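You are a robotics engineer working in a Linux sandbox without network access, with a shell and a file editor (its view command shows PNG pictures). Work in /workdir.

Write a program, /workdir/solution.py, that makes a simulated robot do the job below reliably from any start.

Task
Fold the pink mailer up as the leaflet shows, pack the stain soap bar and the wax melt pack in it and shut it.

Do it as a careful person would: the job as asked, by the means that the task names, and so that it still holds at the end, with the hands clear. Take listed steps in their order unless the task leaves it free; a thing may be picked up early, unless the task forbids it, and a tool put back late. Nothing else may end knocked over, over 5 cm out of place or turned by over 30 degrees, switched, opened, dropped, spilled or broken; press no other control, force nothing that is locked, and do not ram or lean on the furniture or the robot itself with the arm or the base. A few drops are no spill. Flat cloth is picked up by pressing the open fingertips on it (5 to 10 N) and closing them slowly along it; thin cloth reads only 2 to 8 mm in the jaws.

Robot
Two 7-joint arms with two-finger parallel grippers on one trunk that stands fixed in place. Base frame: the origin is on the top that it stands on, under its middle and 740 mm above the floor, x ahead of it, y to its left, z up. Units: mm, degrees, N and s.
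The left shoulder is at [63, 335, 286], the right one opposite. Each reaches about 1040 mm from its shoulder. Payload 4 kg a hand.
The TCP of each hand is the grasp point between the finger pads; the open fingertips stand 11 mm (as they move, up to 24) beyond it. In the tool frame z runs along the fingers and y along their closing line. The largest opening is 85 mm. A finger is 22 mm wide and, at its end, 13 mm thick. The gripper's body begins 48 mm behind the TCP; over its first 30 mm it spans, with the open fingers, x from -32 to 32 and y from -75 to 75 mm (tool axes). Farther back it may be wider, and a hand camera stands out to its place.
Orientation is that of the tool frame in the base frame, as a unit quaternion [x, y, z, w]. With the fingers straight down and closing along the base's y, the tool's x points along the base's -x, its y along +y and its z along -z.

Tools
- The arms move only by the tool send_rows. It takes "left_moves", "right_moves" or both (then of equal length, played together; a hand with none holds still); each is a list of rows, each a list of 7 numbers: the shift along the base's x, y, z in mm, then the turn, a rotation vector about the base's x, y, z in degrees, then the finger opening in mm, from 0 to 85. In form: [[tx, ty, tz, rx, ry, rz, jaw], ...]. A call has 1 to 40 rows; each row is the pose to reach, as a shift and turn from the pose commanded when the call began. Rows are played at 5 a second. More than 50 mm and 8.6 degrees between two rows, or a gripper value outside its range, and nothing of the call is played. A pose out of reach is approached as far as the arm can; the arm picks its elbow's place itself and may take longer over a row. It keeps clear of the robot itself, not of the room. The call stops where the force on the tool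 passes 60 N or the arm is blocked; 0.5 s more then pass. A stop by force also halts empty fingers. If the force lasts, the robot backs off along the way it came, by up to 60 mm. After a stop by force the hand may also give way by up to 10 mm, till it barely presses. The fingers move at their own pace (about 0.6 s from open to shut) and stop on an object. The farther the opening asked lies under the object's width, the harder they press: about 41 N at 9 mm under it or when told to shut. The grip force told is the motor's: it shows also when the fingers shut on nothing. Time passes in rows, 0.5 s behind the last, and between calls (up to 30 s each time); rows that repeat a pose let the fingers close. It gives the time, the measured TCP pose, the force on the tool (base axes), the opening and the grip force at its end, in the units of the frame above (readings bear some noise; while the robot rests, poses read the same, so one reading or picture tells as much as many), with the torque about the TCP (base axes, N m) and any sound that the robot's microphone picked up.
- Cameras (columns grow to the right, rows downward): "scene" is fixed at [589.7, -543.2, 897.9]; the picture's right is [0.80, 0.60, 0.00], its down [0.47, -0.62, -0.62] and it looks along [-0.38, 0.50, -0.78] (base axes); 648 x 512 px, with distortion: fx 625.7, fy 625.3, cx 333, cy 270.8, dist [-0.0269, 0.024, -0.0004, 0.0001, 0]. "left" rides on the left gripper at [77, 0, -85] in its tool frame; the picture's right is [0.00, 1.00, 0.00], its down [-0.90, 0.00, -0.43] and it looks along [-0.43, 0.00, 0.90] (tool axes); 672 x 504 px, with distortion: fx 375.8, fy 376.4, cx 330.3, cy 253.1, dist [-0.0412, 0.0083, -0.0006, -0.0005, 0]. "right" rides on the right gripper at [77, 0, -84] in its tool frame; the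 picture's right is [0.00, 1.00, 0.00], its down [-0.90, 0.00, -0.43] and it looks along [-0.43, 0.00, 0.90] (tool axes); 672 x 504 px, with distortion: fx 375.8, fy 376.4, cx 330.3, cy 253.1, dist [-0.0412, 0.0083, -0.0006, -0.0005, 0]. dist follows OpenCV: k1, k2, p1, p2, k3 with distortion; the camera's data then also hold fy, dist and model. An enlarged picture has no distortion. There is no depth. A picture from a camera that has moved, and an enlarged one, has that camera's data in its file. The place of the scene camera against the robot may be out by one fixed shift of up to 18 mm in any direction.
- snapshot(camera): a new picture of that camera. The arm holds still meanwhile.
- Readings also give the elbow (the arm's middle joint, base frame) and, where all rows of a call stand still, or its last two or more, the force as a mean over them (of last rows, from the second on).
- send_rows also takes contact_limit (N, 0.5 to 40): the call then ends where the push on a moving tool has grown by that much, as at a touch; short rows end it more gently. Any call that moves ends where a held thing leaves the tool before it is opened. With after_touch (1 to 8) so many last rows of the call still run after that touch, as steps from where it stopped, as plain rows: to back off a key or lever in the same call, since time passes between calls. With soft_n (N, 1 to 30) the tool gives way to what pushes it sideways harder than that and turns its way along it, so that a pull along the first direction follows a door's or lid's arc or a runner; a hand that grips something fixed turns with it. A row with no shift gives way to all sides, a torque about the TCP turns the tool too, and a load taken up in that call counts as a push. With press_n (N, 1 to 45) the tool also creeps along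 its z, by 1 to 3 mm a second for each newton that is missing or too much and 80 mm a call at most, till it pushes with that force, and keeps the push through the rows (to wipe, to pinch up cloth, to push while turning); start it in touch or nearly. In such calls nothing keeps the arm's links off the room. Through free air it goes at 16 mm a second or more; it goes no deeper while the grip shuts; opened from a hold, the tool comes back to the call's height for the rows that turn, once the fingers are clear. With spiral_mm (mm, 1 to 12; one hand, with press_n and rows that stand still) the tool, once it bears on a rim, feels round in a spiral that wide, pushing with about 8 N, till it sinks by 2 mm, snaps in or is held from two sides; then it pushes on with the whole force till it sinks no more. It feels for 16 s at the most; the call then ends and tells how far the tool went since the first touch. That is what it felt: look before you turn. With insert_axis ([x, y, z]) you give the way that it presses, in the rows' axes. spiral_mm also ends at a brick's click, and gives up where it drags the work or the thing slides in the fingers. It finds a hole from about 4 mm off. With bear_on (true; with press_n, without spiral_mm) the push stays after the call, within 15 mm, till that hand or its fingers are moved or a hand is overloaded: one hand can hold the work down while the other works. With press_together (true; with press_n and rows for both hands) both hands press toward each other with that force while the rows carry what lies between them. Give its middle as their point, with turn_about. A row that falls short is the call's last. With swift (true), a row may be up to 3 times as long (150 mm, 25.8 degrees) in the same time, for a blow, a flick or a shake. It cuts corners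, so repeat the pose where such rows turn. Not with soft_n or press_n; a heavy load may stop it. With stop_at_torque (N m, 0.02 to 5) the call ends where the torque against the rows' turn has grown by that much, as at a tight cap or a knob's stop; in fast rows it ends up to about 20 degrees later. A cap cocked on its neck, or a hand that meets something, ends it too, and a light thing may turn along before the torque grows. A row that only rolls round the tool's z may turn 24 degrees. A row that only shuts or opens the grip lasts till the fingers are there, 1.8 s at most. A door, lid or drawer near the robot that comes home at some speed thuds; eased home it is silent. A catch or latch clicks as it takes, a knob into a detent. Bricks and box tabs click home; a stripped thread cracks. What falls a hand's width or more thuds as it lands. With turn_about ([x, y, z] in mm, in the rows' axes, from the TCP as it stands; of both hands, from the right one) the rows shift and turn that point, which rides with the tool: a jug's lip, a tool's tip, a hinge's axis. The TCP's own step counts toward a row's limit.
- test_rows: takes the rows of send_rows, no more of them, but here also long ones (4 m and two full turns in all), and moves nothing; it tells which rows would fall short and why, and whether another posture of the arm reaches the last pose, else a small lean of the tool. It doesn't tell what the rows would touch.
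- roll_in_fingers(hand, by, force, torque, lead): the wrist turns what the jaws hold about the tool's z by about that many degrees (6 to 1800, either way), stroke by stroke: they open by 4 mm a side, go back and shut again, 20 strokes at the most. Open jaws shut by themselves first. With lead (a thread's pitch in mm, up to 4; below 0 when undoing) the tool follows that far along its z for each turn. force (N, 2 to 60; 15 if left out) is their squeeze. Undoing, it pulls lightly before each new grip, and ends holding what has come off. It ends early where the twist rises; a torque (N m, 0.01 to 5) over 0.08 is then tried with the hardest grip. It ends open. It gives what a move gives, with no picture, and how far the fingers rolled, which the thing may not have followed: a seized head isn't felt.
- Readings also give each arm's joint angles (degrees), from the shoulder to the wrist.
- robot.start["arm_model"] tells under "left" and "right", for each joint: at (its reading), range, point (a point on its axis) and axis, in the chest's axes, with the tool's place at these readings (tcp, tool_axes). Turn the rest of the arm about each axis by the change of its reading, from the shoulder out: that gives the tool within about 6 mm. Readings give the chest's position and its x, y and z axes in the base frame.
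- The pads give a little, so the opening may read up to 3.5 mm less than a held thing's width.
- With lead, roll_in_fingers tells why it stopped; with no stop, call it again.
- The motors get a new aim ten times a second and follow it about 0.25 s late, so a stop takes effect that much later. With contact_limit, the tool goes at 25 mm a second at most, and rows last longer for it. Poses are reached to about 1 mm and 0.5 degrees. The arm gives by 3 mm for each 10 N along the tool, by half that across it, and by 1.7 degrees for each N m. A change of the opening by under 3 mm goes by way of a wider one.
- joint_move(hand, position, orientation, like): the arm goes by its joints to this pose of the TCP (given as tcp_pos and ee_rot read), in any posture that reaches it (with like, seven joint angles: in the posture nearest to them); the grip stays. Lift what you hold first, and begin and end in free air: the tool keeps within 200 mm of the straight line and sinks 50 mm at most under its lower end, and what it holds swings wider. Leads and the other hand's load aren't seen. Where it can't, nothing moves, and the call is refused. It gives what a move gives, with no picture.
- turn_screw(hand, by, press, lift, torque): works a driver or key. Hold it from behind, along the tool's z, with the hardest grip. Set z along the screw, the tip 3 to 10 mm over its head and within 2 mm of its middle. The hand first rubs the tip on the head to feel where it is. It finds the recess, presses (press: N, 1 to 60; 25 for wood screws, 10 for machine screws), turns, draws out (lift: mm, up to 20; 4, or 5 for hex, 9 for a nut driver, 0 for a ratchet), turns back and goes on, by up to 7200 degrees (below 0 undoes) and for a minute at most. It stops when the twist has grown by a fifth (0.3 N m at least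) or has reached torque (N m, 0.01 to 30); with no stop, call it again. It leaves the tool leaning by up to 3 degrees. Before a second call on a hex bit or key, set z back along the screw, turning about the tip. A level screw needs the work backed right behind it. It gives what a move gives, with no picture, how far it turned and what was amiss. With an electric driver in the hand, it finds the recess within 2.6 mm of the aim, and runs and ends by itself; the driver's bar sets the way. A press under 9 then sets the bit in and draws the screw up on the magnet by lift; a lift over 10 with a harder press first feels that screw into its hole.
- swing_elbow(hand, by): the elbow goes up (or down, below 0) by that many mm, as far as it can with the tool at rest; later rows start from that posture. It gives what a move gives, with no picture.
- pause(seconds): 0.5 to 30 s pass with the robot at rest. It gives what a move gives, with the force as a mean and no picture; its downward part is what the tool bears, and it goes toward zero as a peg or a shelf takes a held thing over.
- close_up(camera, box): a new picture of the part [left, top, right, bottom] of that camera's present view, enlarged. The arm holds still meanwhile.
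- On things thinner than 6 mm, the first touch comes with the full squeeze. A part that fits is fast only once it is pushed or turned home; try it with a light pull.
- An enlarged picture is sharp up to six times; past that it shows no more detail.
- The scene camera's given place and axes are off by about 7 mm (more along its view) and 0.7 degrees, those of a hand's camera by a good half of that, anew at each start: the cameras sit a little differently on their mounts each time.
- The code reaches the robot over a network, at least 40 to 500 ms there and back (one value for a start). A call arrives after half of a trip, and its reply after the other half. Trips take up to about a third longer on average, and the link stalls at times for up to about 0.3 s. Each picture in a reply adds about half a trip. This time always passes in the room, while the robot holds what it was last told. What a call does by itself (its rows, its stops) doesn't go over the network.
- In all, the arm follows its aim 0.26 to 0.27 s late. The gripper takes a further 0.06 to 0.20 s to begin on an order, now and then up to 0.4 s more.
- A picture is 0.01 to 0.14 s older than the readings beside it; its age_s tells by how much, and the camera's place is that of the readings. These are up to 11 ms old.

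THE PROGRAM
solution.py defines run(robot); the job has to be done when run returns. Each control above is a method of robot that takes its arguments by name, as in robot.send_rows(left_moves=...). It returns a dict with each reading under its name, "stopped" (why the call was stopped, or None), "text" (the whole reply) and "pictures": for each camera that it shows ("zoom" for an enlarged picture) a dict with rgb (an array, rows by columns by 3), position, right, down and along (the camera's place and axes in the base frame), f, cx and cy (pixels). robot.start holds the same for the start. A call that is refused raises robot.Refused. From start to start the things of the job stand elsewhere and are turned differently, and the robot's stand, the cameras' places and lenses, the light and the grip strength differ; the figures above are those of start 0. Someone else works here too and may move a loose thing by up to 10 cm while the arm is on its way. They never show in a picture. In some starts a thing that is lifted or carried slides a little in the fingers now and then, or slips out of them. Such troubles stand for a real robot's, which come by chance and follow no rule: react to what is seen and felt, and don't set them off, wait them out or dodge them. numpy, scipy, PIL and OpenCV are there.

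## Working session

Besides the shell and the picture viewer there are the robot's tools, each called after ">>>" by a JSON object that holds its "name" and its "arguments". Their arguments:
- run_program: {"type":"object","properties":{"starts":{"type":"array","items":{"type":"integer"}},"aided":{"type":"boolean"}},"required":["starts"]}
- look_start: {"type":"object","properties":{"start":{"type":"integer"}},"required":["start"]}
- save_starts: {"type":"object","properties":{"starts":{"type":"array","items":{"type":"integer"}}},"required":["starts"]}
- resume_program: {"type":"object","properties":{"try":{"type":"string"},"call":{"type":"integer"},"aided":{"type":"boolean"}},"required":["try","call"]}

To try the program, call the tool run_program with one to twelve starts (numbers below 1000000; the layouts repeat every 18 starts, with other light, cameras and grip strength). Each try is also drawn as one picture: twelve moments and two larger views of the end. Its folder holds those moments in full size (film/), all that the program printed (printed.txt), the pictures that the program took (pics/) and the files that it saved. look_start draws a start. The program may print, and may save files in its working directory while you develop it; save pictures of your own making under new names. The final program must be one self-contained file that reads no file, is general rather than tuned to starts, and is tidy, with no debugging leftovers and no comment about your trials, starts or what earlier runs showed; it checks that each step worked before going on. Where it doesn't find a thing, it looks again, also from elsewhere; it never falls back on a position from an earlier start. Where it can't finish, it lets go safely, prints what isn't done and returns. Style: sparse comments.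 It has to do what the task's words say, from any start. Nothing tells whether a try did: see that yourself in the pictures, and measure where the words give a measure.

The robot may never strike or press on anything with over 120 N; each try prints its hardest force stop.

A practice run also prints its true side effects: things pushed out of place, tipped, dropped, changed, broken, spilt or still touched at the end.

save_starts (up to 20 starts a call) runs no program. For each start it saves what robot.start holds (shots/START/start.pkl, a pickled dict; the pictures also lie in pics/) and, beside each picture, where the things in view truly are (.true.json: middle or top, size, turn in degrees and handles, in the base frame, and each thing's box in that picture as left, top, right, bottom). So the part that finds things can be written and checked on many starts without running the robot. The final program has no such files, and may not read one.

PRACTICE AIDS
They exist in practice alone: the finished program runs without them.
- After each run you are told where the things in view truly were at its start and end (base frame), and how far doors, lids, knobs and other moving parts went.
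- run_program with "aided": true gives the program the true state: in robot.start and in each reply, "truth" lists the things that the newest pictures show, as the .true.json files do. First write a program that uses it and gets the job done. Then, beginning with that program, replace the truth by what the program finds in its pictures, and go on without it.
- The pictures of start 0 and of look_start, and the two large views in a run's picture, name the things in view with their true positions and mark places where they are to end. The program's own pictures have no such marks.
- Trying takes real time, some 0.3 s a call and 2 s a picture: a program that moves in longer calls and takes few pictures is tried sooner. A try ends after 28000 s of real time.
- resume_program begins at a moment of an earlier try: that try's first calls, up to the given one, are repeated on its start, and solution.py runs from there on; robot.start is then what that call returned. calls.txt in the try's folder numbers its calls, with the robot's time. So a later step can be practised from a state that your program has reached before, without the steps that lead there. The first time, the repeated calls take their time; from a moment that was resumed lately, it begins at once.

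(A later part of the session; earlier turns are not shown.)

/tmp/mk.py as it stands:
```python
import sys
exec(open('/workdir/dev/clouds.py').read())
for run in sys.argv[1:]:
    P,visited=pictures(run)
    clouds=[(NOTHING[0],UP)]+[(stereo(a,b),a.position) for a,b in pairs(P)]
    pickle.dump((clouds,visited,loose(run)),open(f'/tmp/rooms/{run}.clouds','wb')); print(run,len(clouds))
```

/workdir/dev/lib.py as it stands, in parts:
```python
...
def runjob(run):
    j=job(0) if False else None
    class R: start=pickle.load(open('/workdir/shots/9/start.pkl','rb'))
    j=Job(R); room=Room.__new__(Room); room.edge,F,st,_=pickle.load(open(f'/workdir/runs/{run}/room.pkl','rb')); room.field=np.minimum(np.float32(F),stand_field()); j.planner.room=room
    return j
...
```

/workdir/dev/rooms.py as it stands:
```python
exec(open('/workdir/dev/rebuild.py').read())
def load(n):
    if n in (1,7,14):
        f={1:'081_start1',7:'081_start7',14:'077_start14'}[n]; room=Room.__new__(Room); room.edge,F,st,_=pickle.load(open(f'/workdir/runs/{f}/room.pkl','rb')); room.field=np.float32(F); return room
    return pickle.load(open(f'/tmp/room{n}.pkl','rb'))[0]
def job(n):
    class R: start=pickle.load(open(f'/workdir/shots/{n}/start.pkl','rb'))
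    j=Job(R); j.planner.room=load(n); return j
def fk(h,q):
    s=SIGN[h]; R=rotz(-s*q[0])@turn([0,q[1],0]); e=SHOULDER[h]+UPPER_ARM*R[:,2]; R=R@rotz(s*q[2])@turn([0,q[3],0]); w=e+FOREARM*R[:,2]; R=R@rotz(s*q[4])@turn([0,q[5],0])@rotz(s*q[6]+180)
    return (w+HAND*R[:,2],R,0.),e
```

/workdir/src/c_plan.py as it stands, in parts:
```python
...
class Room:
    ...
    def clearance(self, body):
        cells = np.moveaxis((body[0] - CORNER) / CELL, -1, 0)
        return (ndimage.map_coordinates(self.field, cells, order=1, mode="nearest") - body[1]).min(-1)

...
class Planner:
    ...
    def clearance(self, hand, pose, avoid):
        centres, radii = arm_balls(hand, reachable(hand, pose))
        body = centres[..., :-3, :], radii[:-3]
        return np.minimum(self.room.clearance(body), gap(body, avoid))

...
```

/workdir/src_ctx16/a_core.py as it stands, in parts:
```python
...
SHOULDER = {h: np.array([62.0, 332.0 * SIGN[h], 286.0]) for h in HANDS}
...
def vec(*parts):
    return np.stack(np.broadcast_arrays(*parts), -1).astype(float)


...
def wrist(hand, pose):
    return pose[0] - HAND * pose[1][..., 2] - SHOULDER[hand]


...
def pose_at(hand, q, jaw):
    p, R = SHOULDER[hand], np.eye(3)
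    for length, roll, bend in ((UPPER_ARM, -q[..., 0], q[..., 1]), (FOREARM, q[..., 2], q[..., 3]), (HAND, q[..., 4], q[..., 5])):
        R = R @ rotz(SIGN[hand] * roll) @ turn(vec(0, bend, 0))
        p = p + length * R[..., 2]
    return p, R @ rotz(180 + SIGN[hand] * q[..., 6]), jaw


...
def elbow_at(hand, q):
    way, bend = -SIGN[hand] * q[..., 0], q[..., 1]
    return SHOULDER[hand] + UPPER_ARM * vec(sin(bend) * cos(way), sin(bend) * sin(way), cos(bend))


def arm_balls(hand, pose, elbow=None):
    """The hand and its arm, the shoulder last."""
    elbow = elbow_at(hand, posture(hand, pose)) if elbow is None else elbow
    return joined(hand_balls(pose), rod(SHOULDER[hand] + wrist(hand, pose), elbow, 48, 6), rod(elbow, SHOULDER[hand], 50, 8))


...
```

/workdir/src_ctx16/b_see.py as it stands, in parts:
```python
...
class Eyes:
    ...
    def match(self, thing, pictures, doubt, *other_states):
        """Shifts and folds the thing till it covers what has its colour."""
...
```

View /workdir/runs/090_start97/film.png

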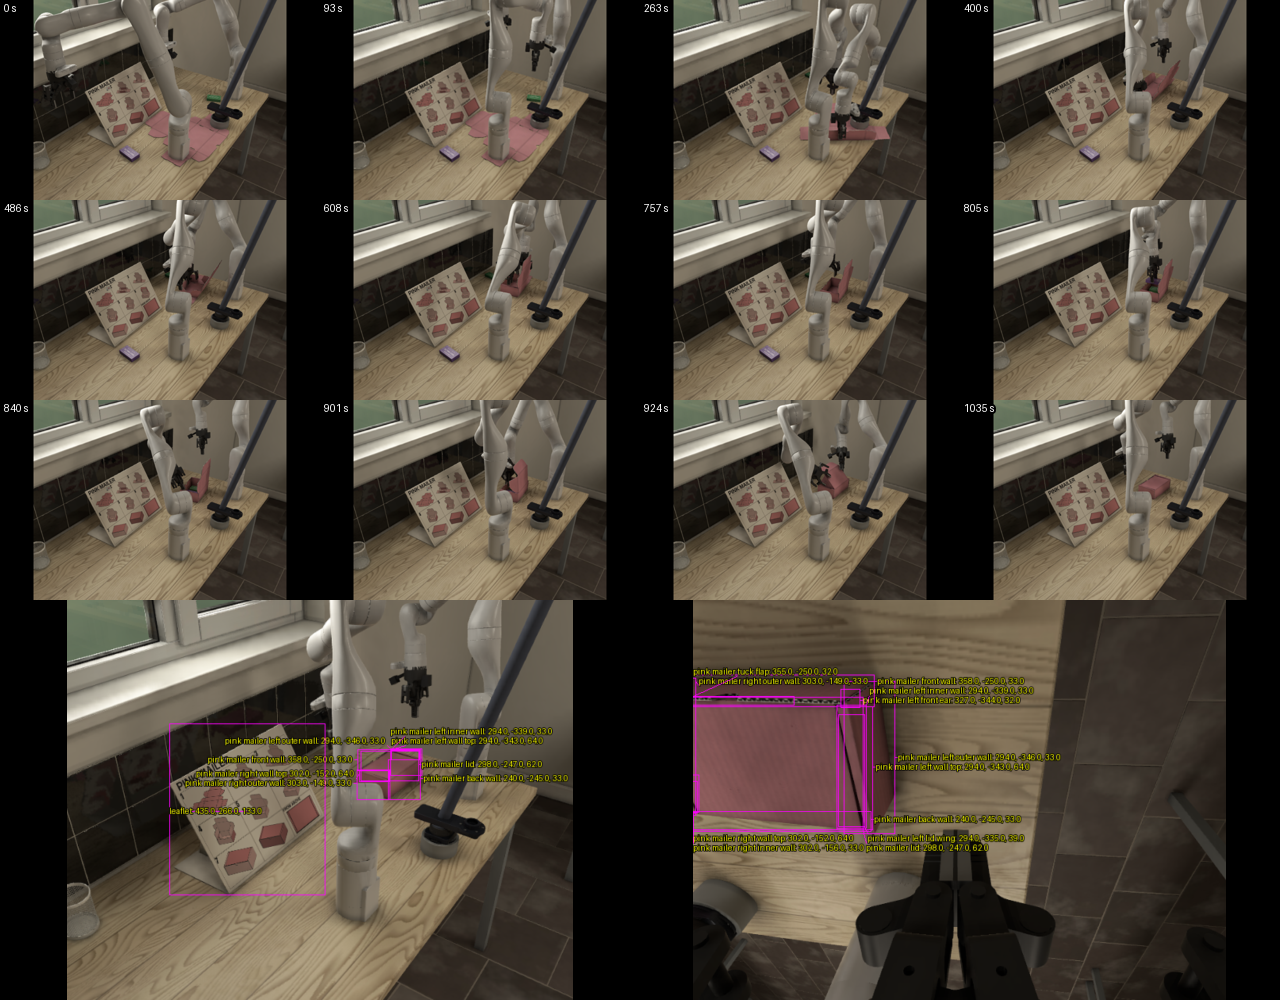

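```bash
cd /workdir && export OMP_NUM_THREADS=1; python3 /tmp/mk.py 090_start{79,97,91,45} >/dev/null & python3 /tmp/mk.py 090_start{73,71,89,60,78} > /dev/null; wait; cat > /tmp/t.py <<'E'
exec(open('/workdir/dev/lib.py').read())
import re
for run,qs in (('090_start97',[[-3,39,11,97,-21,84,-74],[-3,39,11,97,-21,87,-75]]),('090_start79',[[0,37,12,97,-21,88,-76]]),('089_start61',[])):
    j=runjob(run); R=j.planner.room
    xs=np.arange(400,800,2.)
    print(run,'free to x=',[[int(xs[np.argmax(R.clearance((vec(xs,y,z)[:,None],np.zeros(1)))<0)]) for y in (-450,-350,-250)] for z in (200,340,380,420)])
    for q in qs:
        q=np.array(q,float); p=pose_at('right',q,45); c,r=arm_balls('right',p,elbow_at('right',q)); cl=R.clearance((c[:,None],np.zeros(1)))-r
        print('  wrist',(SHOULDER['right']+wrist('right',p)).round(),'balls',[(c[k].round().tolist(),round(cl[k])) for k in np.argsort(cl)[:2]])
    # farthest forward wrist positions with no contact
    L=open(f'/workdir/runs/{run}/log.txt').read().split('\n'); W=[]
    for l,nx in zip(L,L[1:]):
        m=re.match(r'#(\d+) t(\d+) ([lr]) .*q\[([^]]*)\]',l)
        if m and int(m[1])>75:
            h='left' if m[3]=='l' else 'right'; q=np.array(eval(m[4]),float); w=SHOULDER[h]+wrist(h,pose_at(h,q,0)); W.append((int(w[0]),int(w[1]),int(w[2]),m[1],'leant' in nx))
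    print('  ',[w for w in sorted(W)[::-1] if not w[-1]][:6])
E
python3 /tmp/t.py
```

```text
090_start97 free to x= [[656, 658, 658], [656, 658, 658], [656, 658, 658], [596, 598, 598]]
  wrist [ 537. -417.  390.] balls [([62.0, -332.0, 286.0], -104), ([100.0, -334.0, 333.0], -51)]
  wrist [ 537. -417.  390.] balls [([62.0, -332.0, 286.0], -104), ([100.0, -334.0, 333.0], -51)]
   [(605, -18, 330, '557', False), (591, -24, 263, '556', False), (591, -24, 252, '555', False), (531, -420, 391, '638', False), (514, -387, 348, '605', False), (505, -317, 410, '561', False)]
090_start79 free to x= [[634, 646, 646], [634, 646, 646], [634, 646, 646], [574, 586, 586]]
  wrist [ 536. -397.  408.] balls [([62.0, -332.0, 286.0], -104), ([98.0, -332.0, 334.0], -51)]
   [(582, -24, 329, '594', False), (567, -29, 254, '593', False), (567, -29, 254, '592', False), (539, -396, 391, '644', False), (538, -396, 399, '651', False), (520, -401, 388, '675', False)]
089_start61 free to x= [[646, 646, 646], [646, 646, 646], [646, 646, 646], [586, 586, 586]]
   [(584, -33, 324, '559', False), (570, -38, 258, '558', False), (570, -38, 258, '557', False), (530, -451, 383, '606', False), (504, -426, 339, '603', False), (489, -481, 332, '273', False)]
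```

```bash
cd /workdir && ls && wc -l src/* && cat src/c_plan.py
```

```text
__pycache__
b.sh
dev
dry.sh
dry2.sh
last.sh
lg.sh
mk.sh
pics
rl.sh
rs.py
runs
shots
side.py
sm.sh
solution.py
src
src_ctx12
src_ctx13
src_ctx14
src_ctx15
src_ctx16
src_ctx8
src_ctx9
start0
   367 src/a_core.py
   275 src/b_see.py
   340 src/c_plan.py
   380 src/d_fold.py
   622 src/e_job.py
   144 src/w_dbg.py
  2128 total
# ---------------------------------------------------------------- planning

CELL, CORNER, CELLS = 12, np.array([-400, -1000, 0]), (125, 167, 70)
NOTHING = np.zeros((0, 3)), np.zeros(0)
LEAFLET_WIDTH, LEAFLET_HEIGHT, LEAFLET_SLOPE = 420, 268, 0.55
SILL_HEIGHT, SILL_DEPTH, CLUTTER_HEIGHT = 400, 55, 120


def squeeze(spare, wanted=20):
    """A cost that begins where less than wanted is to spare."""
    return np.maximum(wanted - spare, 0) ** 2


def wound(hand, path):
    """The cost of a path on which the wrist would roll past its stop."""
    return 5000 * (np.abs(np.diff(posture(hand, path)[..., 6])) > 290).sum(-1)


def counted(points):
    cells = np.int32(np.round((points - CORNER) / CELL))
    cells = cells[((cells >= 0) & (cells < CELLS)).all(1)]
    return np.bincount(np.ravel_multi_index(cells.T, CELLS), minlength=np.prod(CELLS)).reshape(CELLS)


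def depth_in(mask):
    return np.float32(CELL * np.where(mask, ndimage.distance_transform_edt(mask) - 0.5, 0.5 - ndimage.distance_transform_edt(~mask)))


def hull(mask, outline=cv2.convexHull):
    return cv2.fillConvexPoly(np.zeros(mask.shape, np.uint8), np.int32(outline(np.int32(np.argwhere(mask)[:, ::-1]))), 1) > 0


def without_specks(mask, least):
    pieces = ndimage.label(mask, np.ones([3] * mask.ndim))[0]
    return mask & (np.bincount(pieces.ravel())[pieces] >= least)


def leaflet_among(points):
    """Points all over the leaning leaflet, of which only the printed parts are among these."""
    def fullest(values, width):
        values = np.sort(values)
        counts = np.searchsorted(values, values + width) - np.arange(len(values))
        return counts.max(), values[counts.argmax()] + width / 2

    def seen(way):
        return Frame(0, 0, way).local(points) - np.outer(points[:, 2], (0, LEAFLET_SLOPE, 0))

    if len(points) < 100:
        return NOTHING[0]
    (_, depth), way = max((fullest(seen(way)[:, 1], 22), way) for way in range(360))
    u, v, z = seen(way).T
    on = np.abs(v - depth) < 11
    on &= np.abs(u - fullest(u[on], LEAFLET_WIDTH + CELL)[1]) < LEAFLET_WIDTH / 2 + CELL
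    if on.sum() < 100 or z[on].std() < 30:
        return NOTHING[0]
    u, z = grid(np.arange(u[on].max() - LEAFLET_WIDTH, u[on].min() + LEAFLET_WIDTH, 4), range(0, LEAFLET_HEIGHT, 4)).T
    return Frame(0, 0, way).world(vec(u, depth + LEAFLET_SLOPE * z, z))


@cache
def stand_field():
    x, y, z = [np.float32(low + CELL * np.arange(n)) for low, n in zip(CORNER, CELLS)]
    field = np.full(CELLS, np.float32(1e3))
    for a, b, c, radius in np.float32(np.c_[STAND]):
        field = np.minimum(field, np.sqrt((x[:, None, None] - a) ** 2 + (y[:, None] - b) ** 2 + (z - c) ** 2) - radius)
    # Flat card slides under the robot's feet.
    return np.where(z < 20, np.maximum(field, 14), field)


class Room:
    """Distances from the table's edge and from all that stands fixed. What was not seen to be free counts as taken."""

    def __init__(self, clouds, visited, loose=NOTHING):
        """clouds: the stereo points, each lot with its camera's place; visited: where the arms were; loose: the things of the job."""
        def cover(points, margin=0):
            mask = counted(points * [1, 1, 0])[..., 0] > 0
            return ndimage.distance_transform_edt(~mask) * CELL <= margin if mask.any() else mask

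        points = np.concatenate([cloud for cloud, _ in clouds])
        floor = np.concatenate([(eye + (p - eye) * (eye[2] / (eye[2] - p[:, 2:])))[np.abs(p[:, 2] + 740) < 70] for p, eye in clouds])
        floor = without_specks(ndimage.binary_opening(cover(floor, 12), iterations=2), 70)
        table = ndimage.binary_opening(cover(points[np.abs(points[:, 2]) < 12]) & ~cover(loose[0], 15), iterations=2)
        pieces = ndimage.label(ndimage.binary_dilation(table, iterations=4) | cover(loose[0], 15))[0]
        table = table & (pieces == np.bincount(pieces[table], minlength=1).argmax()) | cover(np.zeros((1, 3)), 45)
        self.edge = depth_in(hull(table))
        free = hull(table | floor | cover(loose[0], 40) | cover(visited[0], 90))

        solid = without_specks((counted(points[points[:, 2] > 30]) >= 3) & ~cover(loose[0], 30)[..., None], 6)
        solid |= counted(leaflet_among(CORNER + CELL * np.argwhere(solid & (self.edge > 20)[..., None]))) > 0
        # Something may stand on a corner of the table that was not seen.
        corners = hull(table, lambda cells: cv2.boxPoints(cv2.minAreaRect(cells))) & (self.edge < 0) & ~floor & ~cover(loose[0], 120)
        solid[..., CLUTTER_HEIGHT // CELL] |= ndimage.binary_opening(corners, iterations=2)
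        solid = np.maximum.accumulate(solid[..., ::-1], -1)[..., ::-1]
        # A sill is too plain to show, so it is allowed for on every wall.
        free = depth_in(free)[..., None] > SILL_DEPTH * (CELL * np.arange(CELLS[2]) > SILL_HEIGHT)
        free |= cover(np.array(list(SHOULDER.values())), 110)[..., None]
        self.field = np.minimum(depth_in(free & ~solid) - 5, stand_field())

    def clearance(self, body):
        cells = np.moveaxis((body[0] - CORNER) / CELL, -1, 0)
        return (ndimage.map_coordinates(self.field, cells, order=1, mode="nearest") - body[1]).min(-1)

    def support(self, points):
        """How far these points lie within the table's edge."""
        return ndimage.map_coordinates(self.edge, columns((points - CORNER) / CELL)[:2], order=1, mode="nearest")[..., 0]


def paced(poses_at, length):
    """The shares of a way that cut it into even rows."""
    t = np.linspace(0, 1, 41)
    p, R, _ = poses_at(t)
    effort = np.r_[0, np.cumsum(np.maximum(norm(np.diff(p, axis=0)) / length, norm(turn_of(R[1:] @ inverse(R[:-1]))) * 5.4 / length) + 1e-6)]
    return np.interp(np.linspace(0, effort[-1], int(effort[-1]) + 2), effort, t)


class Planner:
    """Finds places for the hands and the mailer, and ways between them, that keep clear of everything."""

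    def __init__(self, arms, things):
        self.arms, self.things, self.mailer, self.room = arms, things, things[0], None

    def clearance(self, hand, pose, avoid):
        centres, radii = arm_balls(hand, reachable(hand, pose))
        body = centres[..., :-3, :], radii[:-3]
        return np.minimum(self.room.clearance(body), gap(body, avoid))

    def spare(self, hand, pose, avoid=NOTHING):
        return np.minimum(leeway(hand, pose), self.clearance(hand, pose, avoid))

    def other_arm(self, hand, margin=8):
        centres, radii = self.arms.body(OTHER[hand])
        return centres, radii + margin

    def standing(self, *ignored):
        centres, radii = joined(NOTHING, *[thing.balls() for thing in self.things if thing not in ignored])
        return centres[centres[:, 2] > 8], radii[centres[:, 2] > 8]

    def route(self, hand, goal, height, avoid, load=None):
        """Up to this height or more, round the shoulder with the wrist rolling the way its range allows, and down; and whether that is free."""
        def parts(pose, q):
            (heading, lean), w, rolled = heading_and_lean(pose[1]), wrist(hand, pose)[:2], -SIGN[hand] * (q[6] + q[4] * cos(q[5]))
            return w, lean, rolled + wrap(heading - bearing(w) - rolled)

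        start = self.arms.aim[hand]
        (w0, lean0, roll0), (w1, lean1, roll1) = parts(start, self.arms.joints(hand)), parts(goal, posture(hand, goal))

        def poses(detours, t):
            rise, out_bow, way_bow, out_wave, way_wave, lean_x, lean_y = columns(detours)
            bow, wave = sin(180 * t), sin(360 * t)
            z = np.maximum(start[0][2], height + np.abs(rise)) * (1 - t) + np.maximum(goal[0][2], height + np.abs(rise)) * t
            lean = [a + (b - a) * t + more / 6 * bow for a, b, more in zip(lean0, lean1, (lean_x, lean_y))]
            along = HAND * orient(0, lean)[..., 2]
            nearest = np.sqrt(np.maximum(NEAREST ** 2 - (z - along[..., 2] - SHOULDER[hand][2]) ** 2, 0))
            out = np.maximum(norm(w0) * (1 - t) + norm(w1) * t + out_bow * bow + out_wave * wave, nearest)
            way = bearing(w0) * (1 - t) + bearing(w1) * t + (way_bow * bow + way_wave * wave) / 7
            p = (SHOULDER[hand] + along) * [1, 1, 0] + vec(out * cos(way), out * sin(way), z)
            return p, orient(way + roll0 + (roll1 - roll0) * t, lean), goal[2]

        def spare(detours, samples=20):
            """What is to spare along the way, and the same less a berth that widens with the distance from its ends."""
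            path = poses(detours, np.linspace(0, 1, samples))
            reach, clear = leeway(hand, path), self.clearance(hand, path, avoid)
            if load:
                body = path[0][..., None, :] + held @ inverse(path[1]), np.full(3, 32.0)
                reach, clear = np.minimum(reach, self.room.support(path[0]) - 15), np.minimum(clear, gap(body, avoid))
            berth = np.minimum(np.minimum(*[norm((path[0] - end[0])[..., :2]) for end in (start, goal)]) / 4, 18)
            return np.minimum(reach, clear), np.minimum(reach, clear - berth)

        def cost(detours):
            free, wide = spare(detours)
            return (squeeze(wide) + 10 * squeeze(free, 4)).mean(-1) + (detours ** 2).sum(-1) / 400

        lengthwise = start[1][:, 0] * [1, 1, 0] / norm(start[1][:2, 0]) @ start[1]
        held, detour = tip_depth(50) * UP + np.outer((-28, 0, 28), lengthwise), np.zeros(7)
        ends = spare(detour)[0][[0, -1]]
        wished, needed = np.minimum(np.linspace(*ends, 20) + 20 * sin(np.linspace(0, 180, 20)), 10) - 2, min(*ends, 0)
        for which, wanted, far in ((1, wished, 160), (0, needed, 280)):
            if (spare(detour)[which] < wanted).any():
                sides = np.array([-1, -0.45, 0, 0.45, 1]) * far
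                detour = search(cost, [detour, *grid(sides[2:], sides, sides, *[[0]] * 4)], np.full(7, far / 4), 9, 40)[0]
        path = poses(detour, paced(lambda t: poses(detour, t), 44))
        top = unstacked(reachable(hand, path))
        return [opened(top[0], start[2]), *top[1:], goal], spare(detour, 70)[0].min() > needed - 9

    def cleared_route(self, hand, goal, height, avoid, load, margin):
        """A route that the other hand has left. If that one is hemmed in, this one first draws back to its own side."""
        for hemmed_in in (False, True):
            if hemmed_in:
                self.make_way(hand, self.other_arm(hand), wanted=np.inf, outwards=[3])
            path, free = self.route(hand, goal, height, avoid, load)
            require(free, f"there was no free way for the {hand} hand")
            with suppress(Failed):
                self.make_way(OTHER[hand], thinned(arm_balls(hand, stacked(path))), wanted=16 + margin)
                return path
        raise Failed("the arms were in each other's way")

    def travel(self, hand, goal, height, load=None, avoid=None, alone=False):
        """alone: the other hand is idle and makes way. Where the robot finds its arms too close, a lower and wider way is tried."""
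        avoid = self.standing(load) if avoid is None else avoid
        self.unflip(hand, avoid)
        for height, margin in ((height, 8), (min(height, 60), 25)):
            if alone:
                path = self.cleared_route(hand, goal, height, avoid, load, margin)
            else:
                path, free = self.route(hand, goal, height, joined(avoid, self.other_arm(hand, margin)), load)
                free = free or self.spare(hand, stacked(path[:-1]), joined(avoid, self.other_arm(hand, 0))).min() > -3
                require(free, f"there was no free way for the {hand} hand")
            trouble = self.go({hand: path}, 46, avoid, carrying=bool(load))
            if trouble != "out of reach":
                break
        require(not trouble, f"the {hand} hand did not get to its place ({trouble})")

    def go(self, paths, step=25.0, avoid=None, **options):
        """Plays the paths, tending the elbows, and dodges where the robot is in its own way. avoid is given in free air only."""
        rows, dodges = self.arms.rows(paths, step), 0
        while any(rows.values()):
            count = min(self.safe_rows(hand, r, avoid) for hand, r in rows.items())
            trouble = self.arms.go({hand: r[:count] for hand, r in rows.items()}, step + 1, **options)
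            later = {hand: r[count:] for hand, r in rows.items()}
            if trouble:
                if not self.arms.barred or dodges == 2:
                    return trouble
                dodges += 1
                later = {hand: self.dodged(hand, r + later[hand]) for hand, r in self.arms.barred.items()}
                for hand in HANDS:
                    if norm(self.arms.force(hand)) < 12:
                        self.raise_elbow(hand)
            rows = self.arms.rows(later, step + 1)
        return None

    def safe_rows(self, hand, rows, avoid):
        """How many of these rows can be played before the elbow has to be raised; if that is at once, it is done first."""
        def spare(q):
            centres, radii = arm_balls(hand, poses, elbow_at(hand, q))
            arm = centres[:, -13:-3], radii[-13:-3]
            return np.minimum(self.room.clearance(arm), gap(arm, self.arms.body(OTHER[hand])))

        def count():
            q = drifted(hand, self.arms.joints(hand), rows)
            astray = (np.abs(q[:, 2]) > 24) & (avoid is not None)
            return np.argmax([*(astray | (spare(q) < wanted)), True])

        poses = stacked(rows)
        wanted = np.minimum(spare(posture(hand, poses)) - 6, 14)
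        if safe := count():
            return safe
        self.raise_elbow(hand, avoid)
        return max(count(), 3)

    def dodged(self, hand, rows):
        """These rows, leaning away from the part of the robot that this arm is nearest to."""
        (own, sizes), (centres, radii) = self.arms.body(hand), joined(STAND, self.arms.body(OTHER[hand]))
        offsets = own[6:-8, None] - centres
        away = offsets.reshape(-1, 3)[(norm(offsets) - sizes[6:-8, None] - radii).argmin()]
        return [reachable(hand, leaning(pose, away, 20)) for pose in rows]

    def raise_elbow(self, hand, avoid=None):
        """Takes the arm back to its upright posture: by its joints where the hand is free to swerve, else with the hand at rest."""
        now, upright = self.arms.joints(hand), posture(hand, self.arms.aim[hand])
        if avoid is not None and abs(now[2]) > 6:
            swerve = pose_at(hand, np.linspace(now, upright, 9), self.arms.aim[hand][2])
            if swerve[0][:, 2].min() > 60 and self.spare(hand, swerve, joined(avoid, self.other_arm(hand))).min() > 6:
                self.arms.take_posture(hand, upright)
        if norm(elbow_at(hand, self.arms.joints(hand)) - elbow_at(hand, upright)) > 40:
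            with suppress(self.arms.robot.Refused):
                self.arms.call("swing_elbow", hand=hand, by=300)

    def unflip(self, hand, avoid):
        """A wrist that has come to bend backward is turned round, with the hand in line with the forearm."""
        (p, R, jaw), q = self.arms.aim[hand], self.arms.joints(hand)
        if q[5] < 0 and abs(q[4]) > 90:
            above, way = p + max(150 - p[2], 0) * UP, bearing(wrist(hand, (p, R)))
            poses = np.tile(above, (14, 1)), orient(heading_and_lean(R)[0], np.outer((-cos(way), -sin(way)), range(0, 70, 5))), jaw
            costs = posture(hand, poses)[:, 5] ** 2 + 5 * squeeze(self.spare(hand, poses, joined(avoid, self.other_arm(hand))), 12)
            pose = unstacked(poses)[costs.argmin()]
            require(not self.arms.go({hand: [(above, R, jaw), pose]}), f"the {hand} wrist could not be turned round")
            self.arms.take_posture(hand, posture(hand, pose))

    def free_pose(self, hand, wish, avoid):
        """An upright pose in free air that keeps wish(x, y, z, heading, roll) low, and its cost."""
        def parts(points):
            way, out, z, roll = np.transpose(points)
            return SHOULDER[hand][0] + out * cos(way), SHOULDER[hand][1] + out * sin(way), z, way + roll, roll

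        def cost(points):
            pose = tip(*parts(points)[:4])
            return (3 * squeeze(self.spare(hand, pose, avoid), 35) + 20 * squeeze(posture(hand, pose)[:, 1], 12)
                    + 3 * squeeze(points[:, 2], 150) + wish(*parts(points)))

        starts = grid(range(-120, 121, 20), range(290, 660, 60), (160, 240, 320), (-105, 0, 105))
        best, least = search(cost, starts, (10, 30, 30, 30))
        return tip(*parts(best)[:4]), least

    def make_way(self, hand, body, avoid=None, height=150, wanted=24, outwards=(0.3, 1, 3)):
        """Takes this hand away if it is near this body."""
        def wish(x, y, z, heading, roll):
            return norm(vec(x, y, z) - p) + np.abs(wrap(heading - bearing(R[:, 0]))) - outward * SIGN[hand] * y

        if gap(self.arms.body(hand), body) < wanted:
            (p, R, _), avoid, other = self.arms.aim[hand], self.standing() if avoid is None else avoid, self.other_arm(hand)
            if self.spare(hand, (np.r_[p[:2], max(p[2], height)], R, 0), other) < 0:
                height = 60
            for outward in outwards:
                goal = self.free_pose(hand, wish, joined(body, self.standing(), other))[0]
                if self.route(hand, goal, height, joined(avoid, other))[1]:
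                    break
            self.travel(hand, goal, height, avoid=avoid)

    def crowding(self, places, card, rests, avoid=NOTHING):
        """The cost of card in this shape at these places; rests are its points that must be over the table."""
        frames = Frame(*columns(places))
        body = frames.world(card[0]), card[1] - 5
        return (squeeze(np.minimum(self.room.clearance(body), gap(body, avoid)))
                + squeeze(self.room.support(frames.world(vec(*np.transpose(rests), 0))).min(-1), 35))

    def strain(self, places, hand, poses, hold):
        """The cost of this hand's going through these poses while the other is at hold, with the mailer at these places."""
        frames = Frame(*columns(places))
        poses = {hand: frames.place(stacked(poses), SIGN[hand]), OTHER[hand]: frames.place(hold, -SIGN[hand])}
        arms = [(centres[..., 8:-2:2, :], radii[8:-2:2]) for centres, radii in (arm_balls(h, poses[h]) for h in HANDS)]
        return (sum(squeeze(self.spare(h, poses[h])) for h in HANDS) + squeeze(between(*arms))).max(-1) + wound(hand, poses[hand])

    def slide(self, hand, grip, start, goal, card, avoid):
        """A way for the mailer from place to place in this grip, given in its frame, and its cost."""
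        def places(detours, t):
            way = np.r_[goal[:2] - start[:2], wrap(goal[2] - start[2])] + detours[..., None, :1] * [0, 0, 360]
            bends = detours[..., None, 1:4] * sin(180 * t)[:, None] + detours[..., None, 4:] * sin(360 * t)[:, None]
            return start + way * t[:, None] + bends * [1, 1, 0.3]

        def poses(path):
            return Frame(*columns(path)[..., 0]).place(grip, SIGN[hand])

        def cost(detours):
            path = places(detours, np.linspace(0, 1, 18))
            costs = self.crowding(path, card, [(0, 65)], avoid) + squeeze(self.spare(hand, poses(path)))
            return costs.mean(-1) + costs.max(-1) / 2 + wound(hand, poses(path)) + norm(np.diff(path, axis=-2) * [1, 1, 3]).sum(-1) / 8

        rounds = {0, -np.sign(wrap(goal[2] - start[2])) * (abs(wrap(goal[2] - start[2])) > 90)}
        detour, least = search(cost, grid(rounds, *[(-130, 0, 130)] * 3, *[[0]] * 3), [0] + [50] * 6, 10, 24)
        return places(detour, paced(lambda t: poses(places(detour, t)), 24)), least
```

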